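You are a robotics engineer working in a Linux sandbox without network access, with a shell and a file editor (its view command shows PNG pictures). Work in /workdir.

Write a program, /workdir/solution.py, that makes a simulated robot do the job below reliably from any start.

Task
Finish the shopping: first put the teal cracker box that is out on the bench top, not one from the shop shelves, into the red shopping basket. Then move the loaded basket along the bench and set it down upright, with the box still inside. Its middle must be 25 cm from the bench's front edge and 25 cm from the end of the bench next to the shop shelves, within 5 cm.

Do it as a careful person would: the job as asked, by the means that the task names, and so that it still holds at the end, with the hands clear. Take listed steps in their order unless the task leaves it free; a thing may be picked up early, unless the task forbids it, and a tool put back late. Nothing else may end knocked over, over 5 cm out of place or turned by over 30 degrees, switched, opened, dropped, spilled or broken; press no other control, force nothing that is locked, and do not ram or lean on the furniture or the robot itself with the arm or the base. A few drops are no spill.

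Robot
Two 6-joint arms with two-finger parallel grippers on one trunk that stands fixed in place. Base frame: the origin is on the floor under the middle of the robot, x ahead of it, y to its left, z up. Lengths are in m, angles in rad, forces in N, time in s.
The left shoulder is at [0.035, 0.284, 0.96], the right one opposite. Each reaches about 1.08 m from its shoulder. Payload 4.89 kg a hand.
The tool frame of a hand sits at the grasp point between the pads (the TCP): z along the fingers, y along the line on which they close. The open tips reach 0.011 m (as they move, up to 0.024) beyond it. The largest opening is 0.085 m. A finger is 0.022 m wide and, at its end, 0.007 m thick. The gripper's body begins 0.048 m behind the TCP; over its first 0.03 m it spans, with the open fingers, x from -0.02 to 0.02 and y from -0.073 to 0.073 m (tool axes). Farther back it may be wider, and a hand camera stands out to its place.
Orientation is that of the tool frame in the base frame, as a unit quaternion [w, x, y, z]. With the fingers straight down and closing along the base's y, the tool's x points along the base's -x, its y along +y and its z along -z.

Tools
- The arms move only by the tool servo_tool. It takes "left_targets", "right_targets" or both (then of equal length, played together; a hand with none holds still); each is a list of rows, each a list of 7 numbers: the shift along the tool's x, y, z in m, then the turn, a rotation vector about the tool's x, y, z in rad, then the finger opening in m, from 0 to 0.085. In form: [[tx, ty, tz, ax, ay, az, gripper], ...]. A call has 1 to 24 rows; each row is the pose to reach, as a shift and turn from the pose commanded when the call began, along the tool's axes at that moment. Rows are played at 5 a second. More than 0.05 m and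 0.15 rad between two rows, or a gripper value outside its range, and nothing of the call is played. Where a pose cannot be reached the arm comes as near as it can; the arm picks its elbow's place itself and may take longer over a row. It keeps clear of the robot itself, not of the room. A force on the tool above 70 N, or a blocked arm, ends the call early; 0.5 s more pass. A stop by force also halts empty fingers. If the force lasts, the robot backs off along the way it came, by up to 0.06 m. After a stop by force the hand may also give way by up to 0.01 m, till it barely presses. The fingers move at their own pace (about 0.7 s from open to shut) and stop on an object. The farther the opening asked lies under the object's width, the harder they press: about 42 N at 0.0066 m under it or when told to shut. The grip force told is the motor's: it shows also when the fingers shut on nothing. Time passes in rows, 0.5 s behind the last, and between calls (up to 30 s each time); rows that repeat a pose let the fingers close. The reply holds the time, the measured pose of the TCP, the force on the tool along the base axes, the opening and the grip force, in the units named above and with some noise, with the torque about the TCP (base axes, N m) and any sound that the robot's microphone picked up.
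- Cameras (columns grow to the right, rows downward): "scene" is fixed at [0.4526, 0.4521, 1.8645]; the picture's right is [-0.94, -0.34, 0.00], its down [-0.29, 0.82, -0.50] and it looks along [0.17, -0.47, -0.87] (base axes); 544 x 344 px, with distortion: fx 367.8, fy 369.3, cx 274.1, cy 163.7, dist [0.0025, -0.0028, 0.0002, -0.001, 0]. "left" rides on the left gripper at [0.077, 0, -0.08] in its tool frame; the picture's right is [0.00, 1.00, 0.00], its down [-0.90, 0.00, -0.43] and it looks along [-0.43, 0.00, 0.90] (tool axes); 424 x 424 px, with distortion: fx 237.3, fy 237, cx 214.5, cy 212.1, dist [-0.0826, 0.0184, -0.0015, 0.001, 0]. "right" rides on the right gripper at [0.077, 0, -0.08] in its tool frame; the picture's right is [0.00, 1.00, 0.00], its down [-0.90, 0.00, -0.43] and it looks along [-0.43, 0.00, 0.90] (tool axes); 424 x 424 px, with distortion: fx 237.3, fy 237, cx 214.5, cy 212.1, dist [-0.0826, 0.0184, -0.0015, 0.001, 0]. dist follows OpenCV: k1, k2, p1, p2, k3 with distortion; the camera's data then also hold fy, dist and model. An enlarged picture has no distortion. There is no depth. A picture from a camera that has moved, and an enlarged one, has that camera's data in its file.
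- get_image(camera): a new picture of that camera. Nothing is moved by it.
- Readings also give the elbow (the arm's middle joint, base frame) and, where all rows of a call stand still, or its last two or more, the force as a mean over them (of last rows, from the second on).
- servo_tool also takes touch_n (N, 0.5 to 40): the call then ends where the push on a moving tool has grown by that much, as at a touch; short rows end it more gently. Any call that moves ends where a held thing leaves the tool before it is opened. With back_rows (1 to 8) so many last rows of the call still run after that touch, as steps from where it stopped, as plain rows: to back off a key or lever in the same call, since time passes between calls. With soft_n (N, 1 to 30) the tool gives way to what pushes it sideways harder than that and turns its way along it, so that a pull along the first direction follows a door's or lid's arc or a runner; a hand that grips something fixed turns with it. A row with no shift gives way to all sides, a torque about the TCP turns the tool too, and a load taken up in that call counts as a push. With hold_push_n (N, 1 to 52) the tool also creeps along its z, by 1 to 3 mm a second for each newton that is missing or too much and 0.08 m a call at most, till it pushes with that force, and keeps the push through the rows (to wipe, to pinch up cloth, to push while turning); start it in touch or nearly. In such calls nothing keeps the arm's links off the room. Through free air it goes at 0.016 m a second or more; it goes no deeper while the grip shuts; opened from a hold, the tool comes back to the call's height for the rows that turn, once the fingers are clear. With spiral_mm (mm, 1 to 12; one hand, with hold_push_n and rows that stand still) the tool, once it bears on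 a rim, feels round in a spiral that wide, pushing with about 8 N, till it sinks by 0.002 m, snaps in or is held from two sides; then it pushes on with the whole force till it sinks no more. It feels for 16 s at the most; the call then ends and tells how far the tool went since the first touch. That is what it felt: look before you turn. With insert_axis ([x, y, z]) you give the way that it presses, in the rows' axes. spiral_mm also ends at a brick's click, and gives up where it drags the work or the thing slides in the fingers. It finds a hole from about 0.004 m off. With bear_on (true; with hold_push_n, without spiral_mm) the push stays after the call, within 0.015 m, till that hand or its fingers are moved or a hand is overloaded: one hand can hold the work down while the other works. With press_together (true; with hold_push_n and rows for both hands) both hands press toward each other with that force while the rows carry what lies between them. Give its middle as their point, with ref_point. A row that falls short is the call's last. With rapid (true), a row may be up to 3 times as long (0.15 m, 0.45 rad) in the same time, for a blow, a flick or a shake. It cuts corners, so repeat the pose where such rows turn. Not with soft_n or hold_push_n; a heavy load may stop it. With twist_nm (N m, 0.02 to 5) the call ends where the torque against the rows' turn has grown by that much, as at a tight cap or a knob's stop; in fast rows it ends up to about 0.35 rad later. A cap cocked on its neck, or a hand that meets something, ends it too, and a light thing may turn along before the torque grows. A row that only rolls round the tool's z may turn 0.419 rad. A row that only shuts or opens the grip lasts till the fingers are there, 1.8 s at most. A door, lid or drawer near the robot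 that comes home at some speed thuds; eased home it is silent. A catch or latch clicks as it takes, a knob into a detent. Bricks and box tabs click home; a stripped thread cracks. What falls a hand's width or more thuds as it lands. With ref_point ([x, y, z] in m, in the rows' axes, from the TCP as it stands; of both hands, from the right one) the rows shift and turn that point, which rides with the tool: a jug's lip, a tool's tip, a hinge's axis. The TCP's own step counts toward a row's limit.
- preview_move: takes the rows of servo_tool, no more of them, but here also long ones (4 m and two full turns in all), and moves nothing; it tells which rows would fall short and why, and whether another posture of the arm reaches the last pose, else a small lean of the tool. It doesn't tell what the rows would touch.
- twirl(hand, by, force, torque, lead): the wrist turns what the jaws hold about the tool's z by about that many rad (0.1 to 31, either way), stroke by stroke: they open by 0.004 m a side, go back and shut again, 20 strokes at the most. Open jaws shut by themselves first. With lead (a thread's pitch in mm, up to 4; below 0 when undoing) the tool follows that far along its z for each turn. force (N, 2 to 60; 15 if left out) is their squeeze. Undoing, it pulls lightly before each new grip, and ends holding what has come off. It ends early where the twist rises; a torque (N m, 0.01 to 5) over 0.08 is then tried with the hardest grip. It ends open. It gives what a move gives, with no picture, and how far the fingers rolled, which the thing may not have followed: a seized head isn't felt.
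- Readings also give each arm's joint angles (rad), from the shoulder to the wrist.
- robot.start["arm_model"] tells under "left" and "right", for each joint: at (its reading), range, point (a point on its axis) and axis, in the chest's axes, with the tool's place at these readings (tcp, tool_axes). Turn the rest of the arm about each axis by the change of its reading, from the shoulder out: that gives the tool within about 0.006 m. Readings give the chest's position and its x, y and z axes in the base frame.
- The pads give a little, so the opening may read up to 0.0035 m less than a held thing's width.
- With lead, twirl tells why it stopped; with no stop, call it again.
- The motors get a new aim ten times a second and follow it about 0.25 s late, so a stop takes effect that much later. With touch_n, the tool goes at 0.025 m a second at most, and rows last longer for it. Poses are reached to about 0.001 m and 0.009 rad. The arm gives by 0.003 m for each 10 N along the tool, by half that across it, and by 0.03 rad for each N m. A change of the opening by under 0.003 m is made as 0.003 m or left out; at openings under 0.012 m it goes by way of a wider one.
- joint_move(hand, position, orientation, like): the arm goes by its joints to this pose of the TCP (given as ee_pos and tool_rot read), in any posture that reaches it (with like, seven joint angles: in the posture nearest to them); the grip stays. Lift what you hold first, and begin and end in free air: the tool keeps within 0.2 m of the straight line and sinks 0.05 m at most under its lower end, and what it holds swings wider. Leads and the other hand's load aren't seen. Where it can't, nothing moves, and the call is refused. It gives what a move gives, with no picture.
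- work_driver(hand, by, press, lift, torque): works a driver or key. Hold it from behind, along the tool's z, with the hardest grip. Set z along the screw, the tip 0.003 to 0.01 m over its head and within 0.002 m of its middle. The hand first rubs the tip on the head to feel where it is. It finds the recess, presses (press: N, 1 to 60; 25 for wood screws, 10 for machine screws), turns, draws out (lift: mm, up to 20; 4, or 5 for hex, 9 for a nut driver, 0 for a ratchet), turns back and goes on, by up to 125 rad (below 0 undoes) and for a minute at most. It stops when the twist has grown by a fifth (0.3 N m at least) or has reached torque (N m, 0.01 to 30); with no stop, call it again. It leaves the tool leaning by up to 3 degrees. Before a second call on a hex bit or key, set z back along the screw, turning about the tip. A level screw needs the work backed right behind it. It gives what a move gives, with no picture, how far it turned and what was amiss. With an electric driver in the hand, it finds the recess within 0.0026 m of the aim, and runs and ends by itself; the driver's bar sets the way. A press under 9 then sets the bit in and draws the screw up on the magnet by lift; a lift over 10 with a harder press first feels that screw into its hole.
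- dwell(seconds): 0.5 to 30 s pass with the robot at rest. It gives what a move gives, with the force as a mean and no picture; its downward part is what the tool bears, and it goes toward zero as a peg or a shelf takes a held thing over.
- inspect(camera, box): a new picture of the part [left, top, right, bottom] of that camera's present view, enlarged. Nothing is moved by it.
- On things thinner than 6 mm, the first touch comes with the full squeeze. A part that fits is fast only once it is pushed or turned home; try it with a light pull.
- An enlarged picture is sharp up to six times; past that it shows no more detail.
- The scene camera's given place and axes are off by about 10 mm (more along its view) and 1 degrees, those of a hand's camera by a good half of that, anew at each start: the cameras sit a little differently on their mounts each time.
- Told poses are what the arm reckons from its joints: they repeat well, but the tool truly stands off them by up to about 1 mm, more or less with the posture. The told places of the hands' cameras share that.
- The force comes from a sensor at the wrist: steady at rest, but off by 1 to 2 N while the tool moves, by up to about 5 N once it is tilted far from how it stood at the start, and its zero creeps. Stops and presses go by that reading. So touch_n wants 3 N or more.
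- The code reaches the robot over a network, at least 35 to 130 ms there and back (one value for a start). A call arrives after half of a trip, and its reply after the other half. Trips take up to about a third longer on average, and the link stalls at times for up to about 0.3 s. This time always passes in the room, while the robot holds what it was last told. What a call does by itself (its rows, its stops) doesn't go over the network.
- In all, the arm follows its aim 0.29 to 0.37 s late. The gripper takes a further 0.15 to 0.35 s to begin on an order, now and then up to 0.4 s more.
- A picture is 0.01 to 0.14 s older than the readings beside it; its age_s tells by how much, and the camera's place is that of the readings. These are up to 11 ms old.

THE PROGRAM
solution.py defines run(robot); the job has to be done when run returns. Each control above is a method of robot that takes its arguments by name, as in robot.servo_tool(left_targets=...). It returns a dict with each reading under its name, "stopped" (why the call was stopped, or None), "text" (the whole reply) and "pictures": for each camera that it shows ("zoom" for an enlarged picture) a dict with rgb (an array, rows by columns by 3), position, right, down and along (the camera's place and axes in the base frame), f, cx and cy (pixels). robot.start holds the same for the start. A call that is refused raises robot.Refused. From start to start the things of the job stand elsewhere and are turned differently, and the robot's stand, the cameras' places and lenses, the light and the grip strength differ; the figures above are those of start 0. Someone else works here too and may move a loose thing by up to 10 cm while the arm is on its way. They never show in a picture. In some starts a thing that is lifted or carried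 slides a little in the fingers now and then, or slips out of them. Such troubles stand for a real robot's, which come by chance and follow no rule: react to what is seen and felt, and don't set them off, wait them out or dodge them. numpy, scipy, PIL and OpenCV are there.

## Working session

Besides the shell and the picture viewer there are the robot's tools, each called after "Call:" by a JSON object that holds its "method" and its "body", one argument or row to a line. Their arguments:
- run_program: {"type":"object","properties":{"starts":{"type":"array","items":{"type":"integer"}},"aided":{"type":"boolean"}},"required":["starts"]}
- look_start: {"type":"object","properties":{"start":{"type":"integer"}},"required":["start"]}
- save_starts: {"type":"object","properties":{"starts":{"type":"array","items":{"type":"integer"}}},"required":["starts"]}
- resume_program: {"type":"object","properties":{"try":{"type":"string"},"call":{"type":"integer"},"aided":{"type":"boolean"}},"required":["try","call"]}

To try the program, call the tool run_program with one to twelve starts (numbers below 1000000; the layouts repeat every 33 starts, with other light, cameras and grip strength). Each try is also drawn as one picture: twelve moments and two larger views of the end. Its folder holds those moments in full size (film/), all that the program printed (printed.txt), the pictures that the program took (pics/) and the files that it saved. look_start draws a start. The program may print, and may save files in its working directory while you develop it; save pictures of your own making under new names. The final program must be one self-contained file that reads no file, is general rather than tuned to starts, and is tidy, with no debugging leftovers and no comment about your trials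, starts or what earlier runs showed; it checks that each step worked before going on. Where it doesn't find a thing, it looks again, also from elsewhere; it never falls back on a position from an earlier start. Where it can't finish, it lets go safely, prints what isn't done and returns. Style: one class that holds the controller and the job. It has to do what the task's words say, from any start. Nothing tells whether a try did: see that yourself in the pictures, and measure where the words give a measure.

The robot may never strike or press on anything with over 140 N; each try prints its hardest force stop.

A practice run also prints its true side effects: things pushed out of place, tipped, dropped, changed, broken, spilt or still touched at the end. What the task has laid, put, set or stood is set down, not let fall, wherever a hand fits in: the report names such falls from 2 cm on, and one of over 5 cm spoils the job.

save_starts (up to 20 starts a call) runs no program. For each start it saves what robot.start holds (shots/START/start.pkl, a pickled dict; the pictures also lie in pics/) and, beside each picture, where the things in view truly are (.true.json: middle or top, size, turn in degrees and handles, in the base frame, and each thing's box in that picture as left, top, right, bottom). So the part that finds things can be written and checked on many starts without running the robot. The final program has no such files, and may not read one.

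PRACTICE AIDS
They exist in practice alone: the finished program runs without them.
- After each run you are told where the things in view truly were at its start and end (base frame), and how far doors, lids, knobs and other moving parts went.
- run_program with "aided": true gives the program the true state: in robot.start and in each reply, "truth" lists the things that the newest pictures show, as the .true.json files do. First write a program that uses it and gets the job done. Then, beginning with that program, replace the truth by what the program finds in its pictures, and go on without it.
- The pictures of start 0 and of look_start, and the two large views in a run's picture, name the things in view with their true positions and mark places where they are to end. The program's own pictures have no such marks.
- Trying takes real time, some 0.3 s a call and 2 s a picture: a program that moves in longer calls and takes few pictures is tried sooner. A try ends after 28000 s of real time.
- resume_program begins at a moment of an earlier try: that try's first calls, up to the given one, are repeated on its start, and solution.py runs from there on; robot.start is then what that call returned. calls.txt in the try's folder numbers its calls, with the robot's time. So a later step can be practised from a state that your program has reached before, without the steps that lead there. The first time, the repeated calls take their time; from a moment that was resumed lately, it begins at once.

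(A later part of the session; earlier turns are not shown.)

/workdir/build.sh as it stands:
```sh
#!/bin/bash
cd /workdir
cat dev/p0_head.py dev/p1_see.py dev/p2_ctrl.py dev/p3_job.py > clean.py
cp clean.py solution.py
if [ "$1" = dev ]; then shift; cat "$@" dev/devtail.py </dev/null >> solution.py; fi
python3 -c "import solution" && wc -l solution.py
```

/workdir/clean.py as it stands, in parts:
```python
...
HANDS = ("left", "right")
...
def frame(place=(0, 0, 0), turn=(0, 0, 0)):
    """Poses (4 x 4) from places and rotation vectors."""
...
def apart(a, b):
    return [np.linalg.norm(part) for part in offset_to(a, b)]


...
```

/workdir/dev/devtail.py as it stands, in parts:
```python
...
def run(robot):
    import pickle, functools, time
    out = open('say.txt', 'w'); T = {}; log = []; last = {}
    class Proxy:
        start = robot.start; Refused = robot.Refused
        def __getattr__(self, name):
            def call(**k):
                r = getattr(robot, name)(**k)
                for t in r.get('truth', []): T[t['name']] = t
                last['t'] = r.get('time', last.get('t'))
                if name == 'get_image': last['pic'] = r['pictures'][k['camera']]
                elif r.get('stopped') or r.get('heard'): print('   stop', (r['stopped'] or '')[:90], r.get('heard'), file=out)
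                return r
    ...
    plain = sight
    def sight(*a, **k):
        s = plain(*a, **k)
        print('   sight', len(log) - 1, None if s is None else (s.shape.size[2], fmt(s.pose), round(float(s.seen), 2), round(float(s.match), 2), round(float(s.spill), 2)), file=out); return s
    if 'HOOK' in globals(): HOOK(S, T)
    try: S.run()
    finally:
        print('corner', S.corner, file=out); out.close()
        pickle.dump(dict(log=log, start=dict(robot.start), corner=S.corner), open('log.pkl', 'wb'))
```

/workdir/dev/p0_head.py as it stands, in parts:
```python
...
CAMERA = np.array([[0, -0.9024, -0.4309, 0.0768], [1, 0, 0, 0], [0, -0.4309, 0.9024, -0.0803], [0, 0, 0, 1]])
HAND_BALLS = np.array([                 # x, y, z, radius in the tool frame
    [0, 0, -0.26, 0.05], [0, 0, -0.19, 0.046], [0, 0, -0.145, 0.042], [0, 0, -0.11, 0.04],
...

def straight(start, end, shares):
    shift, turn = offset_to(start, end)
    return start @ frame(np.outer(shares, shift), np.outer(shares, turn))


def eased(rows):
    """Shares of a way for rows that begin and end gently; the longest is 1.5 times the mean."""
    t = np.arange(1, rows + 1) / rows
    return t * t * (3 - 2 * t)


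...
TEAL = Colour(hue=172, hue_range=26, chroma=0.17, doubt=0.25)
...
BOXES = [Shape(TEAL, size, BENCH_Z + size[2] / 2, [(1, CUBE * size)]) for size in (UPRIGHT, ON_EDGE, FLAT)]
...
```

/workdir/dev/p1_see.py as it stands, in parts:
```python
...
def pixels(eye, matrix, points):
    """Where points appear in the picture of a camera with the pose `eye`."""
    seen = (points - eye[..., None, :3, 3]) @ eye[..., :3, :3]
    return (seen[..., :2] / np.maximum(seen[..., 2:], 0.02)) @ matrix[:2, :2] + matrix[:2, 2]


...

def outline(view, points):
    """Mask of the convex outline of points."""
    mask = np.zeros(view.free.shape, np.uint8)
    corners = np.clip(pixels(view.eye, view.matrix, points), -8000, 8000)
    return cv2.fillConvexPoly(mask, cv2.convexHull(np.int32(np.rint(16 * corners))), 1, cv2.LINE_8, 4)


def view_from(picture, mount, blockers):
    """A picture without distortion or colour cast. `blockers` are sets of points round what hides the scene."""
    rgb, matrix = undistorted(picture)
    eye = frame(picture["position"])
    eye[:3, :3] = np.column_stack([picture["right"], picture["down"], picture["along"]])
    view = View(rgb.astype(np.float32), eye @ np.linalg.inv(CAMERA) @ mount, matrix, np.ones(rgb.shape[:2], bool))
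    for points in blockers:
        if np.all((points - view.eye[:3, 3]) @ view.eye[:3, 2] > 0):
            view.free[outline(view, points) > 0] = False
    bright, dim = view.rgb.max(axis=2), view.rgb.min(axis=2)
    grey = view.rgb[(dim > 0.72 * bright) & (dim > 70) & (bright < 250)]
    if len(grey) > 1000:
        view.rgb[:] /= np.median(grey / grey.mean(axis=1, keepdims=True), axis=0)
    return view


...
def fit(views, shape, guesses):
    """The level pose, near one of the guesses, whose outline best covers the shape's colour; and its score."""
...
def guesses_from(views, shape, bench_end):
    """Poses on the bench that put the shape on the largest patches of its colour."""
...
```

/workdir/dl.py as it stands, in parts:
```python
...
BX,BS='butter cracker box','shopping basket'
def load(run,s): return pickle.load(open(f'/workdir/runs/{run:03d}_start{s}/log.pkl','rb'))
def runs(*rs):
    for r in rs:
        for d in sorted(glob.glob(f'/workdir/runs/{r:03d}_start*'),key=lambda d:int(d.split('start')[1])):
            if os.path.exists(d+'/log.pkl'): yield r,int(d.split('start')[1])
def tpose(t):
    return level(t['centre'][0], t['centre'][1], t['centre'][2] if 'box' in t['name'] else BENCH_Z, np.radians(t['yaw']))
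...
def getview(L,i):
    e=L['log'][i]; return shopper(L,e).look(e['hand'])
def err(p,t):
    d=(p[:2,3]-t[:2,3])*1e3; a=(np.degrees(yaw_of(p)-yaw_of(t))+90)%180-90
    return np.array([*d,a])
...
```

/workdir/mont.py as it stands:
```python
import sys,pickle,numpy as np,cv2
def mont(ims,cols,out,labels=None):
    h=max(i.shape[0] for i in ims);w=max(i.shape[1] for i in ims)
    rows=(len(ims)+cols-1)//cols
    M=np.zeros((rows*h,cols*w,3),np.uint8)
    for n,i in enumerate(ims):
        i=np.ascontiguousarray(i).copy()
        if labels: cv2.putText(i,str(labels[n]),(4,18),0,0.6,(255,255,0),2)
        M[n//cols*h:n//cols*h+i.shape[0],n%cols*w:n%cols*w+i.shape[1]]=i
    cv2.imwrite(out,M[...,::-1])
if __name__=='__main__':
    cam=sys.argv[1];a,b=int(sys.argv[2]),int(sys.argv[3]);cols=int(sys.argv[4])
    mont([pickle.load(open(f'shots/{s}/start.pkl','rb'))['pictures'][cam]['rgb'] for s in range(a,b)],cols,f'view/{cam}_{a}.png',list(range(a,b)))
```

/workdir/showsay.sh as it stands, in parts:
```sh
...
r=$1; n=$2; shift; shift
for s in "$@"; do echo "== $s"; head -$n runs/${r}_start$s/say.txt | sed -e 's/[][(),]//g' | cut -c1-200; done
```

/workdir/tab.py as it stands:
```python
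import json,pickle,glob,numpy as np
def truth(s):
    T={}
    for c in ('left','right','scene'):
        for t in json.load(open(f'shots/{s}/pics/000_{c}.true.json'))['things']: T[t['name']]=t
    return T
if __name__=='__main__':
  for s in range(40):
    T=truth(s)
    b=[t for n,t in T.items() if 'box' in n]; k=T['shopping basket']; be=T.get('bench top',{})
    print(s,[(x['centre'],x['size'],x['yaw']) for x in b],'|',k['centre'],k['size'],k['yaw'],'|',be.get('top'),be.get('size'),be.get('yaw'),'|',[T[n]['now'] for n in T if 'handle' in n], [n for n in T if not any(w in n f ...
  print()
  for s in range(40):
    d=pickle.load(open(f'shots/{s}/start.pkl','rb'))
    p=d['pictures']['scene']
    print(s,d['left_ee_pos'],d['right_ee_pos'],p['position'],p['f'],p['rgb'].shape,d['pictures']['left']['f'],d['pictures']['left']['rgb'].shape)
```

View /workdir/view/m.png

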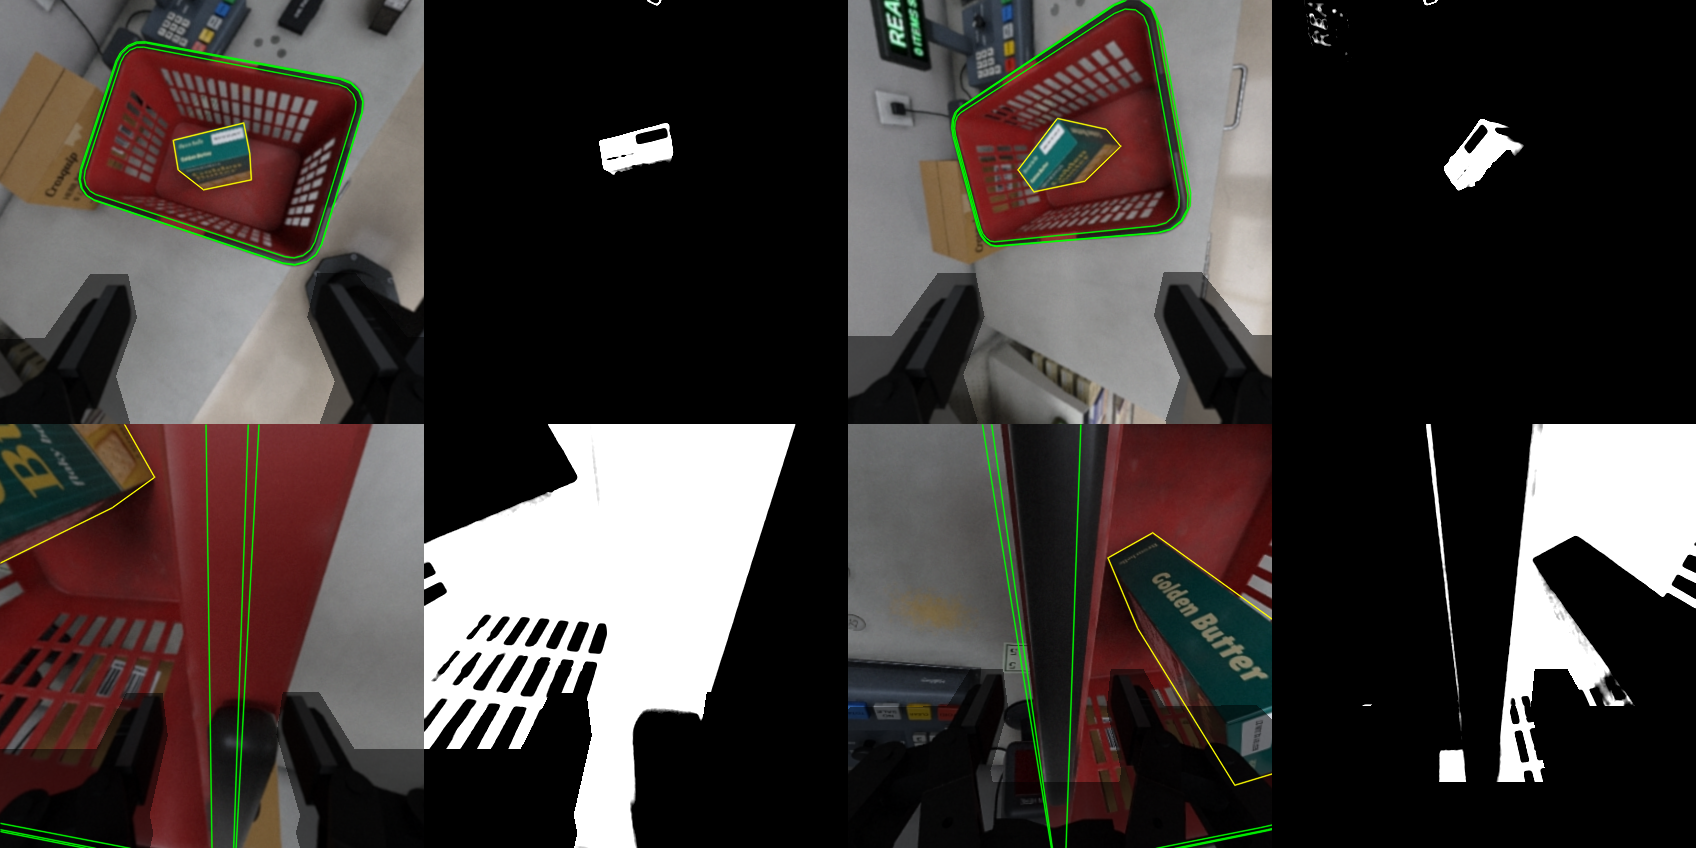

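View /workdir/runs/013_start46/film.png

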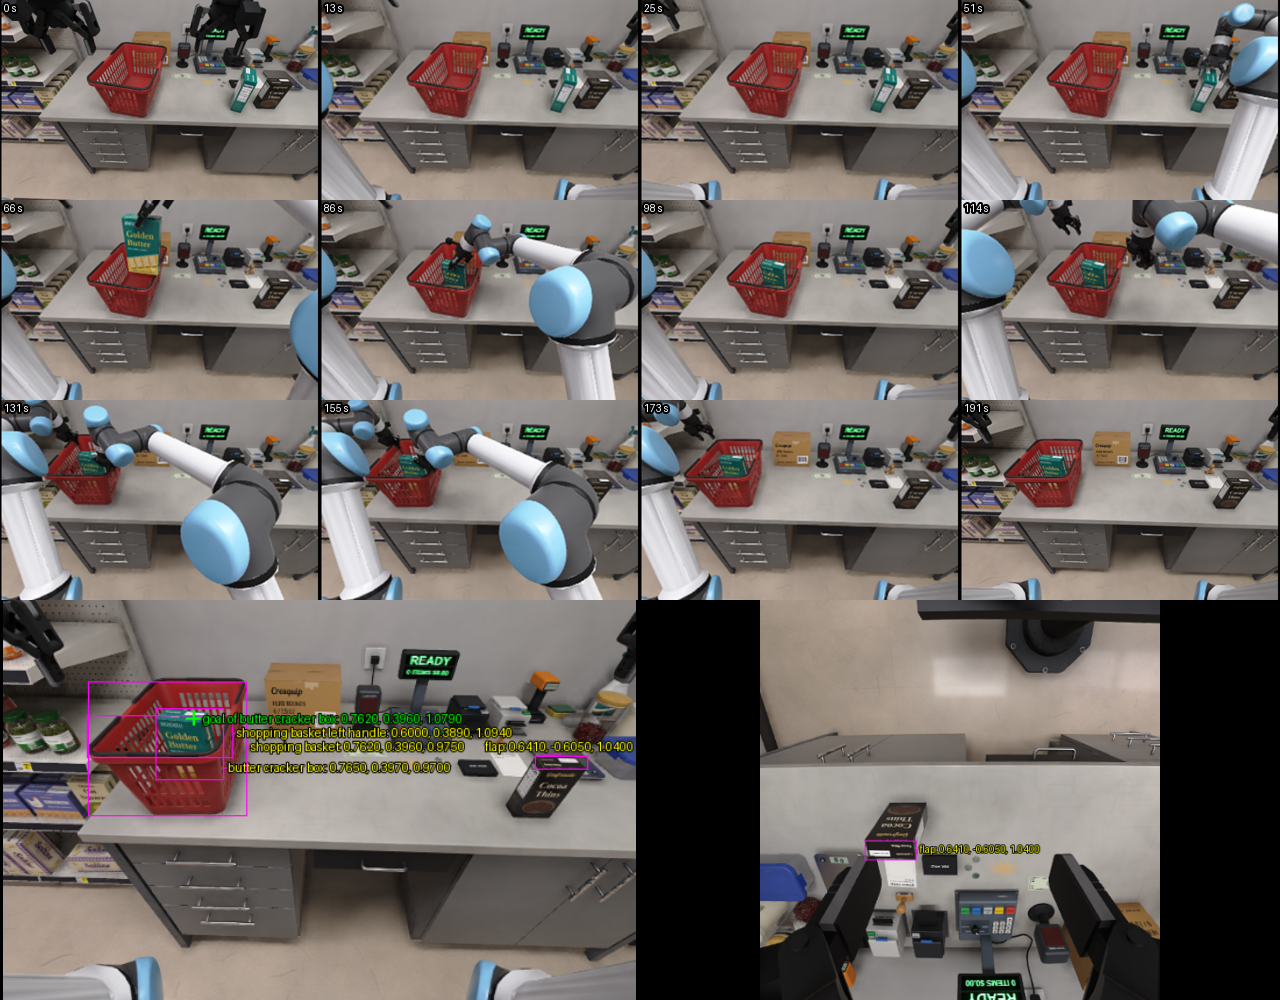

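```bash
cd /workdir && for s in 46 55; do echo == $s; grep -v sight runs/013_start$s/say.txt | sed -e 's/[][(),]//g' | cut -c1-210 | tail -32 | head -14; done
cat > dev/dbg.py <<'EOF'
EOF
cat > solution.py <<'EOF'
def run(robot):
    r=robot.start
    print(r['text'][:1500])
EOF
```

```text
== 46
 116.4 confirm       box 0.715 0.15 0.966 70 0.212 0.713 0.152 0.97 -110.0 0 bas 0.711 0.151 0.86 168 0.709 0.152 0.975 -11.0 0
 122.4 reach_for     l:Fz-0.2 w0.0583 g0.1 r:Fz-1.3 w0.0583 g0.0 box 0.715 0.15 0.966 70 0.212 0.713 0.152 0.97 -110.0 0 bas 0.711 0.151 0.86 168 0.709 0.152 0.975 -11.0 0
 122.4 confirm       l:Fz-0.2 w0.0583 g0.1 r:Fz-1.3 w0.0583 g0.0 box 0.715 0.15 0.966 70 0.212 0.713 0.152 0.97 -110.0 0 bas 0.711 0.151 0.86 168 0.709 0.152 0.975 -11.0 0
 126.9 bring         l:Fz-7.3 w0.0169 g37.9 r:Fz-6.5 w0.0169 g38.2 box 0.715 0.15 0.966 70 0.212 0.714 0.153 0.996 -111.0 0 bas 0.711 0.151 0.86 168 0.71 0.153 1.001 -12.0 0
 131.3 bring         l:Fz-7.4 w0.0169 g37.4 r:Fz-5.2 w0.0169 g36.9 box 0.715 0.15 0.966 70 0.212 0.769 0.399 0.99 -97.0 3 bas 0.711 0.151 0.86 168 0.766 0.398 0.994 3.0 3
   stop stopped in row 6 right hand: the force on the tool changed by as much as was asked; the  None
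   stop stopped in row 4 left hand: the force on the tool changed by as much as was asked; the c None
   stop stopped in row 3 left hand: the force on the tool changed by as much as was asked; the c None
 158.8 set_down      l:Fz0.4 w0.0169 g37.8 r:Fz-1.1 w0.0173 g37.6 box 0.768 0.394 0.966 85 0.212 0.765 0.397 0.97 -97.0 0 bas 0.765 0.394 0.86 -177 0.761 0.396 0.975 3.0 0
 164.1 let_go        box 0.768 0.394 0.966 85 0.212 0.765 0.397 0.97 -97.0 0 bas 0.765 0.394 0.86 -177 0.762 0.396 0.975 3.0 0
 172.8 find_things   box 0.768 0.394 0.966 85 0.212 0.765 0.397 0.97 -97.0 0 bas 0.765 0.394 0.86 -177 0.762 0.396 0.975 3.0 0
 172.8 let_go        box 0.768 0.394 0.966 85 0.212 0.765 0.397 0.97 -97.0 0 bas 0.765 0.394 0.86 -177 0.762 0.396 0.975 3.0 0
 173.8 find_things   box 0.768 0.394 0.966 85 0.212 0.765 0.397 0.97 -97.0 0 bas 0.765 0.394 0.86 -177 0.762 0.396 0.975 3.0 0
 173.8 let_go        box 0.768 0.394 0.966 85 0.212 0.765 0.397 0.97 -97.0 0 bas 0.765 0.394 0.86 -177 0.762 0.396 0.975 3.0 0
== 55
 114.0 confirm       box 0.743 0.177 0.966 -113 0.212 0.744 0.176 0.97 66.0 0 bas 0.739 0.168 0.86 75 0.742 0.166 0.975 74.0 0
 119.9 reach_for     l:Fz0.2 w0.0584 g0.1 r:Fz-0.5 w0.0584 g0.0 box 0.743 0.177 0.966 -113 0.212 0.744 0.176 0.97 66.0 0 bas 0.739 0.168 0.86 75 0.742 0.166 0.975 74.0 0
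 119.9 confirm       l:Fz0.2 w0.0584 g0.1 r:Fz-0.5 w0.0584 g0.0 box 0.743 0.177 0.966 -113 0.212 0.744 0.176 0.97 66.0 0 bas 0.739 0.168 0.86 75 0.742 0.166 0.975 74.0 0
 124.3 bring         l:Fz-5.2 w0.0164 g39.5 r:Fz-6.6 w0.0164 g40.0 box 0.743 0.177 0.966 -113 0.212 0.745 0.177 0.999 66.0 0 bas 0.739 0.168 0.86 75 0.743 0.167 1.004 74.0 0
 128.3 bring         l:Fz0.0 w0.0168 g40.0 r:Fz-7.7 w0.0175 g39.0 box 0.743 0.177 0.966 -113 0.212 0.769 0.402 0.983 80.0 4 bas 0.739 0.168 0.86 75 0.77 0.392 0.988 89.0 4
   stop stopped in row 5 right hand: the force on the tool changed by as much as was asked; the  None
   stop stopped in row 5 right hand: the force on the tool changed by as much as was asked; the  None
   stop stopped in row 6 right hand: the force on the tool changed by as much as was asked; the  None
 153.0 set_down      l:Fz1.0 w0.0168 g39.7 r:Fz-3.6 w0.0168 g39.6 box 0.77 0.409 0.966 -98 0.212 0.772 0.409 0.97 81.0 0 bas 0.769 0.4 0.86 90 0.773 0.399 0.975 89.0 0
 157.1 let_go        box 0.77 0.409 0.966 -98 0.212 0.773 0.409 0.97 81.0 0 bas 0.769 0.4 0.86 90 0.773 0.399 0.975 89.0 0
 165.6 find_things   box 0.77 0.409 0.966 -98 0.212 0.773 0.409 0.97 81.0 0 bas 0.769 0.4 0.86 90 0.773 0.399 0.975 89.0 0
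 165.6 let_go        box 0.77 0.409 0.966 -98 0.212 0.773 0.409 0.97 81.0 0 bas 0.769 0.4 0.86 90 0.773 0.399 0.975 89.0 0
 166.6 find_things   box 0.77 0.409 0.966 -98 0.212 0.773 0.409 0.97 81.0 0 bas 0.769 0.4 0.86 90 0.773 0.399 0.975 89.0 0
 166.6 let_go        box 0.77 0.409 0.966 -98 0.212 0.773 0.409 0.97 81.0 0 bas 0.769 0.4 0.86 90 0.773 0.399 0.975 89.0 0
```

```bash
cd /workdir && grep -nE "131.3|126.9" runs/013_start46/calls.txt; grep -nE "128.3|124.3" runs/013_start55/calls.txt
```

```text
57:57 126.9 s servo_tool
58:58 131.3 s servo_tool
56:56 124.3 s servo_tool
57:57 128.3 s servo_tool
```

Call:
{"method": "resume_program", "body": {
  "try": "013_start46",
  "call": 58
}}

```text
start 46: the program ran to its end; ended at 131 s after 0 calls; force stops 0; side effects: basket is still touched; picture: runs/014_start46/film.png
truly, at the start (base frame, m): butter cracker box middle [0.647, -0.444, 0.966], turned -21.0 degrees; shopping basket middle [0.709, 0.152, 0.975], turned -11.0 degrees; bench top top [0.911, -0.325, 0.86], turned -90.0 degrees; shopping basket left handle middle [0.55, 0.183, 1.094], turned to 90.0 degrees (shut 90.0, open -12.0)
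truly, at the end (base frame, m): butter cracker box middle [0.769, 0.399, 0.99], turned -97.0 degrees; shopping basket middle [0.766, 0.398, 0.995], turned 3.0 degrees; bench top top [0.911, -0.325, 0.86], turned -90.0 degrees; shopping basket right handle middle [0.922, 0.405, 1.121], turned to 90.0 degrees (shut 90.0, open -12.0); shopping basket left handle middle [0.599, 0.388, 1.107], turned to 90.0 degrees (shut 90.0, open -12.0); lid middle [0.878, 0.907, 0.999], turned -109.0 degrees; orange marmalade jar middle [0.885, 0.911, 1.231], turned -70.0 degrees; top bench drawer unit drawer middle [0.758, 0.34, 0.736], slid to 0.0 (shut 0.0, open 0.495); jar of green olives middle [0.878, 0.907, 0.936], turned -109.0 degrees; lid middle [0.885, 0.911, 1.279], turned -70.0 degrees
truly, parts that move: shopping basket left handle turns from 90 (shut) to -12 (open) degrees: 90 at the start, 90 to 90 on the way, 90 at the end; flap turns from 0 (shut) to 170 (open) degrees: -0 at the start, -0 to -0 on the way, -0 at the end; shopping basket right handle turns from 90 (shut) to -12 (open) degrees: 90 at the start, 90 to 90 on the way, 90 at the end; ink pad lid turns from 0 (shut) to 180 (open) degrees: -0 at the start, -0 to -0 on the way, -0 at the end; cash key slides from 0 (shut) to 3 (open) mm: -0 at the start, -0 to -0 on the way, -0 at the end; total key slides from 0 (shut) to 3 (open) mm: -0 at the start, -0 to -0 on the way, -0 at the end; no sale key slides from 0 (shut) to 3 (open) mm: -0 at the start, -0 to -0 on the way, -0 at the end; clear key slides from 0 (shut) to 3 (open) mm: -0 at the start, -0 to -0 on the way, -0 at the end
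time: 131.3
left_ee_pos: [0.9012, 0.5435, 1.1004]
left_tool_rot: [0.059, 0.972, 0.039, 0.225]
left_force: [-0.7, 0.1, -7.4]
left_moment: [0.36, -0.55, -0.31]
left_gripper_width: 0.0169
left_grasp_force: 37.8
left_joint angles: [-0.377, 0.637, 0.0, 0.993, 2.028, 1.314, 2.896]
left_elbow: [0.2981, 0.5069, 1.301]
right_ee_pos: [0.6317, 0.2448, 1.1001]
right_tool_rot: [-0.074, 0.975, 0.012, 0.211]
right_force: [-1.4, -2.0, -5.2]
right_moment: [0.21, -0.08, 0.17]
right_gripper_width: 0.0169
right_grasp_force: 37.0
right_joint angles: [0.756, 0.756, 0.0, 0.796, 1.97, 1.745, -2.447]
right_elbow: [0.267, -0.2151, 1.2701]
left joints allow a turn about the tool's z of: [5.934, 0.0]
right joints allow a turn about the tool's z of: [5.411, -0.524]
chest position: [0.0002, -0.0, 0.96]
chest axes: [[1.0, 0.0001, -0.0003], [-0.0001, 1.0, -0.0002], [0.0003, 0.0002, 1.0]]
head pan, tilt: [0.037, 0.744]
```

Call:
{"method": "resume_program", "body": {
  "try": "013_start55",
  "call": 57
}}

```text
start 55: the program ran to its end; ended at 128 s after 0 calls; force stops 0; side effects: basket is still touched; picture: runs/015_start55/film.png
truly, at the start (base frame, m): butter cracker box middle [0.785, -0.254, 0.966], turned 96.0 degrees; shopping basket middle [0.742, 0.166, 0.975], turned 74.0 degrees; shopping basket left handle middle [0.697, 0.01, 1.094], turned to 90.0 degrees (shut 90.0, open -12.0)
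truly, at the end (base frame, m): butter cracker box middle [0.769, 0.402, 0.983], turned 80.0 degrees; shopping basket middle [0.77, 0.392, 0.988], turned 89.0 degrees; bench top top [0.911, -0.325, 0.86], turned -90.0 degrees; shopping basket right handle middle [0.775, 0.561, 1.097], turned to 90.0 degrees (shut 90.0, open -12.0); shopping basket left handle middle [0.769, 0.238, 1.118], turned to 90.0 degrees (shut 90.0, open -12.0); jar of green olives middle [0.878, 0.907, 0.936], turned -109.0 degrees; top bench drawer unit drawer middle [0.758, 0.34, 0.736], slid to 0.0 (shut 0.0, open 0.495); front case flap middle [1.086, 0.08, 1.067], turned to -0.0 degrees (shut 0.0, open 150.0); left case flap middle [1.13, 0.174, 1.062], turned to -0.0 degrees (shut 0.0, open 150.0)
truly, parts that move: shopping basket left handle turns from 90 (shut) to -12 (open) degrees: 90 at the start, 90 to 90 on the way, 90 at the end; shopping basket right handle turns from 90 (shut) to -12 (open) degrees: 90 at the start, 90 to 90 on the way, 90 at the end; flap turns from 0 (shut) to 170 (open) degrees: -0 at the start, -0 to -0 on the way, -0 at the end; void key slides from 0 (shut) to 3 (open) mm: -0 at the start, -0 to -0 on the way, -0 at the end; clear key slides from 0 (shut) to 3 (open) mm: -0 at the start, -0 to -0 on the way, -0 at the end; no sale key slides from 0 (shut) to 3 (open) mm: -0 at the start, -0 to -0 on the way, -0 at the end; 0 key slides from 0 (shut) to 3 (open) mm: -0 at the start, -0 to -0 on the way, -0 at the end; total key slides from 0 (shut) to 3 (open) mm: -0 at the start, -0 to -0 on the way, -0 at the end
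time: 128.3
left_ee_pos: [0.8469, 0.6057, 1.0963]
left_tool_rot: [0.068, 0.989, 0.002, 0.134]
left_force: [0.8, 3.5, 0.0]
left_moment: [0.08, 0.06, -0.16]
left_gripper_width: 0.0168
left_grasp_force: 39.6
left_joint angles: [-0.471, 0.637, 0.0, 0.915, 1.731, 1.328, 2.697]
left_elbow: [0.2878, 0.529, 1.302]
right_ee_pos: [0.6898, 0.194, 1.1]
right_tool_rot: [-0.054, 0.975, -0.018, 0.214]
right_force: [1.6, -4.9, -7.7]
right_moment: [-0.72, 0.37, -0.15]
right_gripper_width: 0.0175
right_grasp_force: 39.4
right_joint angles: [0.672, 0.773, 0.0, 0.759, 1.941, 1.758, -2.471]
right_elbow: [0.2879, -0.23, 1.264]
left joints allow a turn about the tool's z of: [5.76, -0.349]
right joints allow a turn about the tool's z of: [5.411, -0.524]
chest position: [0.0002, 0.0002, 0.9599]
chest axes: [[1.0, 0.0001, -0.0002], [-0.0001, 1.0, -0.0001], [0.0002, 0.0001, 1.0]]
```

```bash
cd /workdir && python3 - <<'EOF'
p='dev/p1_see.py'; s=open(p).read()
a=s.index('def outline'); b=s.index('def view_from')
s=s[:a]+'''def outline(view, points):
    """Mask of the convex outline of points, as far as it lies before the camera."""
    mask = np.zeros(view.free.shape, np.uint8)
    depth = (points - view.eye[:3, 3]) @ view.eye[:3, 2] - NEAREST
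    front = depth > 0
    if not front.any():
        return mask
    if not front.all():
        shares = depth[front, None] / (depth[front, None] - depth[~front])
        cuts = points[front, None] + shares[..., None] * (points[~front] - points[front, None])
        points = np.vstack([points[front], *cuts])
    corners = np.int32(np.rint(16 * pixels(view.eye, view.matrix, points)))
    return cv2.fillConvexPoly(mask, cv2.convexHull(corners), 1, cv2.LINE_8, 4)


'''+s[b:]
s=s.replace('np.maximum(seen[..., 2:], 0.02)','np.maximum(seen[..., 2:], NEAREST)')
s=s.replace('''        if np.all((points - view.eye[:3, 3]) @ view.eye[:3, 2] > 0):
            view.free[outline(view, points) > 0] = False
''','''        view.free[outline(view, points) > 0] = False
''')
open(p,'w').write(s)
p='dev/p0_head.py'; s=open(p).read()
s=s.replace('''HAND_BALLS = ''','''NEAREST = 0.01                          # a camera shows nothing nearer
HAND_BALLS = ''',1)
a=s.index('def straight'); b=s.index('def eased'); s=s[:a]+s[b:]
open(p,'w').write(s)
p='dev/devtail.py'; s=open(p).read()
s=s.replace("T = {}; log = [];","T = {}; log = []; calls = [];")
s=s.replace('''                if name == 'get_image': last''','''                calls.append(dict(name=name, args=k, aim=dict(S.aim), truth=dict(T), by=[f.name for f in __import__('traceback').extract_stack()[-6:-1]], reading={k: v for k, v in r.items() if k not in ('pictures', 'truth', 'arm_model')}))
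                if name == 'get_image': last''')
s=s.replace("dict(log=log,","dict(log=log, calls=calls,")
open(p,'w').write(s)
EOF
./build.sh dev; cat > t3.py <<'EOF'
from dl import *
from multiprocessing import Pool
def job(rs):
    L=load(*rs); log=L['log']; out=[]
    for i in range(len(log)-1):
        a,b=log[i:i+2]
        if a['tag']==b['tag']=='search' and a['hand']==b['hand']:
            P=tpose(b['truth'][BX]); inb=np.linalg.norm(P[:2,3]-tpose(b['truth'][BS])[:2,3])<.1
            if a['hand']=='left' and not inb: continue
            vs=[getview(L,i),getview(L,i+1)]
            o=f"{rs[1]:3d} {i:2d} {a['hand'][0]} b{np.linalg.norm(vs[0].eye[:3,3]-vs[1].eye[:3,3]):.2f}"
            for doubt in (.25,.15,.08):
                sc=[]
                for sh in BOXES:
                    sh=sh._replace(colour=TEAL._replace(doubt=doubt)); p,s=fit(vs,sh,guesses_from(vs,sh,L['corner'][1])); sc.append((s,p))
                o+=f" | {sc[1][0]/sc[0][0]:.2f} {sc[2][0]/sc[0][0]:.2f} e{np.hypot(*err(sc[0][1],P)[:2]):3.0f} {err(sc[0][1],P)[2]:3.0f}"
            out.append(o)
    return out
for o in Pool(2).map(job,list(runs(13))): print('\n'.join(o))
EOF
time python3 t3.py
```

```text
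988 solution.py
 29  5 r b0.14 | 0.67 0.76 e  2   0 | 0.72 0.84 e  3   0 | 0.74 0.87 e  3   0
 29 12 l b0.17 | 0.87 0.64 e  4  -1 | 0.92 0.82 e  4  -1 | 0.94 0.90 e  4  -1
 29 18 l b0.15 | 0.63 0.65 e  5  -0 | 0.73 0.83 e  5  -0 | 0.78 0.92 e  5  -0
 31  5 r b0.13 | 0.57 0.63 e  1   1 | 0.64 0.74 e  1   1 | 0.68 0.80 e  1   1
 31 12 l b0.17 | 0.74 0.64 e  7  -1 | 0.83 0.83 e  5   0 | 0.87 0.91 e  5   0
 31 18 l b0.11 | 0.75 0.64 e  5   3 | 0.81 0.84 e  6   4 | 0.84 0.93 e  6   4
 36  5 r b0.10 | 0.70 0.62 e  1  -0 | 0.75 0.78 e  1   0 | 0.77 0.87 e  1  -0
 36 12 l b0.11 | 0.91 0.63 e  1   1 | 0.94 0.82 e  1   1 | 0.96 0.91 e  1   1
 36 18 l b0.12 | 0.79 0.66 e  1   1 | 0.85 0.84 e  1   0 | 0.88 0.93 e  1   0
 37  5 r b0.12 | 0.59 0.60 e  2  -0 | 0.66 0.75 e  2  -0 | 0.70 0.82 e  2  -0
 37 13 r b0.14 | 0.69 0.64 e  2  -0 | 0.73 0.78 e  2   0 | 0.75 0.86 e  2   0
 37 20 l b0.17 | 0.96 0.63 e  4   0 | 0.98 0.81 e  4  -0 | 0.99 0.89 e  5  -2
 37 26 l b0.16 | 0.73 0.59 e  4  -1 | 0.81 0.80 e  4  -1 | 0.85 0.90 e  4  -1
 38  5 r b0.11 | 0.60 0.57 e  2  -0 | 0.68 0.77 e  2  -1 | 0.72 0.86 e  2  -1
 38 12 l b0.15 | 1.05 0.83 e  6  -1 | 1.02 0.90 e  6  -1 | 1.01 0.94 e  7   1
 38 18 l b0.11 | 0.74 0.69 e  5  -2 | 0.81 0.85 e  5  -2 | 0.85 0.93 e  5  -2
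 40  5 r b0.16 | 0.51 0.49 e  2   1 | 0.60 0.67 e  2   1 | 0.64 0.76 e  2   1
 40 12 l b0.11 | 0.71 0.72 e  4   0 | 0.79 0.87 e  4  -0 | 0.83 0.94 e  4  -0
 40 18 l b0.10 | 0.71 0.58 e  6   0 | 0.78 0.79 e  6   0 | 0.82 0.90 e  6   0
 41  5 r b0.13 | 0.79 0.63 e  3   0 | 0.84 0.76 e  3  -1 | 0.86 0.83 e  3  -1
 41 12 l b0.17 | 0.96 0.62 e  5   0 | 0.98 0.80 e  5   0 | 0.99 0.87 e  5   0
 41 18 l b0.15 | 0.76 0.61 e  3   1 | 0.84 0.81 e  3   1 | 0.87 0.90 e  3   1
 46  5 r b0.10 | 0.68 0.69 e  3   0 | 0.74 0.84 e  3   0 | 0.77 0.92 e  3  -0
 46 12 l b0.12 | 0.80 0.65 e  2  -0 | 0.86 0.84 e  3   1 | 0.89 0.93 e  3   0
 49  5 r b0.11 | 0.66 0.69 e  2  -1 | 0.73 0.84 e  2   0 | 0.76 0.92 e  2  -0
 49 12 l b0.17 | 0.51 0.57 e  5   1 | 0.65 0.77 e  4   1 | 0.72 0.86 e  5   1
 49 18 l b0.14 | 0.62 0.66 e  3   1 | 0.71 0.83 e  3   1 | 0.76 0.92 e  3   1
 52  5 r b0.10 | 0.67 0.65 e  2   0 | 0.73 0.81 e  2  -0 | 0.76 0.90 e  2   0
 52 12 l b0.15 | 1.01 0.78 e  4  -2 | 1.00 0.87 e  4  -1 | 1.00 0.91 e  4  -0
 52 18 l b0.15 | 1.01 0.78 e  3  -1 | 1.00 0.87 e  3  -1 | 1.00 0.91 e  3  -1
 52 24 l b0.14 | 0.62 0.66 e  2   0 | 0.71 0.83 e  3   1 | 0.76 0.92 e  2   2
 55  5 r b0.11 | 0.79 0.64 e  1  -0 | 0.83 0.78 e  1  -0 | 0.86 0.85 e  1  -0
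 55 12 l b0.17 | 0.96 0.62 e  2   1 | 0.98 0.80 e  2   1 | 0.99 0.88 e  2   1
 56  5 r b0.11 | 0.78 0.83 e  1  -1 | 0.81 0.90 e  1  -0 | 0.83 0.93 e  1  -0
 56 12 l b0.17 | 0.70 0.62 e  6  -1 | 0.80 0.82 e  6  -1 | 0.85 0.91 e  6  -1
 56 18 l b0.15 | 0.57 0.59 e  6  -0 | 0.70 0.79 e  6   0 | 0.76 0.89 e  6  -0
real	1m13.665s
user	2m8.607s
sys	0m5.223s
```

Call:
{"method": "run_program", "body": {
  "starts": [55],
  "aided": true
}}

```text
start 55: the program ran to its end; ended at 184 s after 91 calls; force stops 0; side effects: none; picture: runs/016_start55/film.png
truly, at the start (base frame, m): butter cracker box middle [0.785, -0.254, 0.966], turned 96.0 degrees; shopping basket middle [0.742, 0.166, 0.975], turned 74.0 degrees; shopping basket left handle middle [0.697, 0.01, 1.094], turned to 90.0 degrees (shut 90.0, open -12.0)
truly, at the end (base frame, m): butter cracker box middle [0.773, 0.408, 0.97], turned 80.0 degrees; shopping basket middle [0.774, 0.399, 0.975], turned 89.0 degrees; bench top top [0.911, -0.325, 0.86], turned -90.0 degrees; flap middle [0.641, -0.605, 1.04], turned to -0.0 degrees (shut 0.0, open 170.0); shopping basket right handle middle [0.777, 0.561, 1.094], turned to 90.0 degrees (shut 90.0, open -12.0)
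truly, parts that move: shopping basket left handle turns from 90 (shut) to -12 (open) degrees: 90 at the start, 90 to 90 on the way, 90 at the end; shopping basket right handle turns from 90 (shut) to -12 (open) degrees: 90 at the start, 90 to 90 on the way, 90 at the end; flap turns from 0 (shut) to 170 (open) degrees: -0 at the start, -0 to -0 on the way, -0 at the end; void key slides from 0 (shut) to 3 (open) mm: -0 at the start, -0 to -0 on the way, -0 at the end; clear key slides from 0 (shut) to 3 (open) mm: -0 at the start, -0 to -0 on the way, -0 at the end; no sale key slides from 0 (shut) to 3 (open) mm: -0 at the start, -0 to -0 on the way, -0 at the end; 0 key slides from 0 (shut) to 3 (open) mm: -0 at the start, -0 to -0 on the way, -0 at the end; total key slides from 0 (shut) to 3 (open) mm: -0 at the start, -0 to -0 on the way, -0 at the end
Done: the box is in the basket, which stands 0.3 cm from its mark.
```

```bash
cd /workdir && cat > calls.py <<'EOF'
from dl import *
L=load(int(sys.argv[1]),int(sys.argv[2])); a,b=int(sys.argv[3]),int(sys.argv[4]); C=L['calls']
for i in range(a,min(b,len(C))):
    c=C[i]; r=c['reading']
    if c['name']=='get_image': continue
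    aim=C[i+1]['aim'] if i+1<len(C) else c['aim']
    o=f"{i+1:3d} {r['time']:6.1f} {[n for n in c['by'] if n not in ('g','play','sweep','line','call')][-1][:9]:9s}"
    for h in HANDS:
        w,x,y,z=r[h+'_tool_rot']; M=frame(r[h+'_ee_pos'],Rotation.from_quat([x,y,z,w]).as_rotvec()); d=apart(M,aim[h])
        F=r.get(h+'_mean force',r[h+'_force'])
        o+=f" {h[0]}{'*' if h+'_targets' in c['args'] else ' '}z{M[2,3]:.4f} e{d[0]*1e3:4.1f} {d[1]:.3f} F{F[0]:5.1f}{F[1]:5.1f}{F[2]:5.1f} w{r[h+'_gripper_width']*1e3:4.1f}"
    T=c['truth']
    print(o,'bx',T[BX]['centre'][2],T[BX].get('tilt'),'bs',T[BS]['centre'][2],T[BS].get('tilt'),(r.get('stopped') or '')[8:30]) if BX in T else print(o,(r.get('stopped') or '')[8:60])
EOF
python3 calls.py 16 55 54 92; python3 - <<'EOF'
import pickle
L=pickle.load(open('/workdir/runs/016_start55/log.pkl','rb'))
print(set(c['reading']['stopped'][20:] for c in L['calls'] if c['reading'].get('stopped')))
EOF
```

```text
 55  122.7 set_finge l*z1.0673 e 2.0 0.005 F -1.1 -2.3  1.1 w16.4 r*z1.0707 e 0.6 0.005 F  2.0  0.1 -0.3 w16.8 bx 0.97 0 bs 0.975 0 
 56  124.7 bring     l*z1.0954 e 2.4 0.006 F  1.9  1.4 -3.0 w17.2 r*z1.0996 e 1.7 0.030 F  0.3 -2.2 -9.4 w16.8 bx 0.987 3 bs 0.992 3 
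 57  128.6 bring     l*z1.0978 e 3.3 0.013 F  0.4  2.2  0.2 w16.8 r*z1.1016 e 1.5 0.022 F  1.5 -5.0 -6.2 w17.9 bx 0.98 3 bs 0.985 3 
 58  129.8 upward_fo l z1.0978 e 3.3 0.015 F -0.1  2.6  0.3 w16.8 r z1.1012 e 1.2 0.018 F  2.1 -4.8 -6.4 w17.5 bx 0.98 3 bs 0.985 3 
 59  131.1 set_down  l z1.0979 e 3.4 0.014 F -0.9  1.1  1.6 w16.8 r*z1.1008 e 0.0 0.000 F  2.5 -0.3 -7.8 w17.5 bx 0.979 3 bs 0.985 3 in row 3 (right hand):
 60  132.3 upward_fo l z1.0979 e 3.3 0.014 F -1.4  0.3  0.7 w16.8 r z1.1008 e 0.2 0.002 F  2.4 -0.6 -7.0 w17.5 bx 0.979 3 bs 0.985 3 
 61  133.4 set_down  l z1.0981 e 3.5 0.018 F -1.0  1.4  1.2 w16.8 r*z1.0991 e 0.5 0.007 F  1.9 -3.0 -5.8 w17.5 bx 0.979 3 bs 0.984 3 
 62  134.7 upward_fo l z1.0981 e 3.6 0.018 F -0.3  1.5  0.9 w16.8 r z1.0991 e 0.5 0.007 F  1.7 -2.9 -6.2 w17.5 bx 0.979 3 bs 0.984 3 
 63  135.6 set_down  l z1.0983 e 3.6 0.020 F -0.6  1.8  2.4 w16.8 r*z1.0979 e 1.2 0.009 F  2.8 -2.4 -6.4 w17.5 bx 0.978 3 bs 0.984 3 
 64  136.8 upward_fo l z1.0983 e 3.7 0.018 F  0.1  1.5  1.5 w16.8 r z1.0976 e 0.8 0.008 F  2.2 -3.1 -5.6 w17.5 bx 0.978 3 bs 0.983 3 
 65  137.8 set_down  l z1.0984 e 3.7 0.020 F -0.1  1.8  1.6 w16.8 r*z1.0964 e 1.6 0.008 F  1.5 -4.3 -4.9 w17.5 bx 0.977 3 bs 0.983 3 
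 66  138.9 upward_fo l z1.0984 e 3.7 0.020 F -0.1  2.0  1.9 w16.8 r z1.0961 e 1.3 0.010 F  1.6 -4.0 -5.4 w17.5 bx 0.977 3 bs 0.983 3 
 67  140.3 set_down  l z1.0987 e 4.0 0.022 F -0.4  1.3  1.0 w16.8 r*z1.0930 e 0.0 0.000 F  2.0 -0.4 -7.7 w17.5 bx 0.976 2 bs 0.981 2 in row 4 (right hand):
 68  141.5 upward_fo l z1.0987 e 4.0 0.024 F -0.7  1.5  0.6 w16.8 r z1.0934 e 0.6 0.000 F  1.8 -1.7 -7.3 w17.5 bx 0.976 2 bs 0.982 2 
 69  142.4 set_down  l z1.0989 e 4.2 0.029 F -0.8  1.4  0.9 w16.8 r*z1.0917 e 0.8 0.005 F  1.7 -2.4 -6.8 w17.5 bx 0.976 2 bs 0.981 2 
 70  143.6 upward_fo l z1.0989 e 4.2 0.028 F -0.3  1.1  0.5 w16.8 r z1.0917 e 0.8 0.005 F  1.5 -2.6 -5.9 w17.5 bx 0.976 2 bs 0.981 2 
 71  144.6 set_down  l z1.0990 e 4.4 0.030 F  0.3  1.6  1.1 w16.8 r*z1.0903 e 1.3 0.008 F  1.5 -3.6 -5.7 w17.5 bx 0.975 2 bs 0.98 2 
 72  145.8 upward_fo l z1.0990 e 4.4 0.029 F  0.1  1.4  0.9 w16.8 r z1.0902 e 1.2 0.008 F  1.5 -3.4 -5.1 w17.5 bx 0.975 2 bs 0.98 2 
 73  146.7 set_down  l z1.0992 e 4.4 0.032 F  0.1  0.7  0.6 w16.8 r*z1.0892 e 2.2 0.010 F  1.6 -4.0 -3.8 w17.5 bx 0.974 2 bs 0.98 2 
 74  147.9 upward_fo l z1.0992 e 4.5 0.030 F -0.1  0.8  1.3 w16.8 r z1.0890 e 2.0 0.011 F  2.0 -3.6 -4.5 w17.5 bx 0.974 2 bs 0.98 2 
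 75  149.5 set_down  l z1.0997 e 5.4 0.034 F  0.7  2.8  1.1 w16.8 r*z1.0835 e 0.0 0.000 F  1.3 -2.0 -7.2 w17.2 bx 0.972 1 bs 0.977 1 in row 5 (right hand):
 76  150.7 upward_fo l z1.0997 e 5.4 0.035 F  0.4  2.6  1.1 w16.8 r z1.0836 e 0.1 0.000 F  1.2 -2.3 -7.3 w17.2 bx 0.972 1 bs 0.977 1 
 77  151.6 set_down  l z1.0998 e 5.2 0.038 F -0.4  1.9  0.4 w16.8 r*z1.0825 e 1.0 0.002 F  0.7 -3.7 -5.2 w17.2 bx 0.972 1 bs 0.977 1 
 78  152.8 upward_fo l z1.0998 e 5.2 0.040 F -0.2  1.7  0.6 w16.8 r z1.0822 e 0.8 0.002 F  1.2 -3.2 -5.3 w17.2 bx 0.971 0 bs 0.976 0 
 79  153.7 set_down  l z1.0999 e 5.3 0.041 F  0.4  2.3  1.5 w16.8 r*z1.0810 e 1.5 0.002 F  1.3 -3.9 -5.1 w17.2 bx 0.971 0 bs 0.976 0 
 80  154.9 upward_fo l z1.1000 e 5.4 0.044 F  0.6  2.0  1.1 w16.8 r z1.0806 e 1.1 0.002 F  1.3 -3.5 -4.8 w16.8 bx 0.971 0 bs 0.976 0 
 81  155.8 set_down  l z1.1003 e 5.3 0.048 F -0.3 -0.9  1.2 w16.8 r*z1.0789 e 1.7 0.004 F  2.8 -1.6 -3.3 w16.8 bx 0.97 0 bs 0.975 0 
 82  158.8 set_finge l*z1.0999 e 5.0 0.039 F -0.6 -0.4  0.5 w57.6 r*z1.0789 e 1.7 0.003 F  1.9  0.2 -1.9 w58.4 bx 0.97 0 bs 0.975 0 
 83  160.5 let_go    l*z1.1855 e 4.0 0.039 F -0.7 -0.7 -0.3 w57.6 r*z1.1579 e 0.8 0.007 F  2.1 -0.1 -0.9 w58.4 bx 0.97 0 bs 0.975 0 
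 84  166.2 travel    l z1.1856 e 4.1 0.039 F -0.3 -0.6 -0.1 w57.6 r*z1.3175 e 2.3 0.008 F  0.5 -0.8 -0.1 w85.2 bx 0.97 0 bs 0.975 0 
 85  169.2 travel    l z1.1857 e 4.2 0.039 F -0.3 -0.7  0.2 w57.6 r*z1.3280 e 3.3 0.007 F  0.3 -0.3  0.0 w85.2 bx 0.97 0 bs 0.975 0 
 86  172.1 travel    l*z1.3804 e 6.2 0.036 F -0.2 -0.4  0.1 w85.2 r z1.3280 e 3.4 0.009 F  0.2 -0.2  0.1 w85.2 bx 0.97 0 bs 0.975 0 
 88  174.7 travel    l*z1.4004 e 9.0 0.037 F -0.4 -0.1  0.0 w85.2 r z1.3279 e 3.5 0.009 F -0.2 -0.3  0.1 w85.2 bx 0.97 0 bs 0.975 0 
 90  181.8 park      l*z1.3348 e 7.5 0.039 F -0.1 -0.5  0.2 w85.2 r z1.3279 e 3.6 0.009 F  0.6  0.0  0.1 w85.2 bx 0.97 0 bs 0.975 0 
 91  183.8 park      l*z1.3230 e34.8 0.282 F  0.0 -0.5  0.8 w85.2 r z1.3279 e 3.5 0.009 F  0.0 -0.4  0.5 w85.2 bx 0.97 0 bs 0.975 0 
{"ght hand): the force on the tool changed by as much as was asked; the commanded pose now lies on the row's line, as far along as the tool got"}
```

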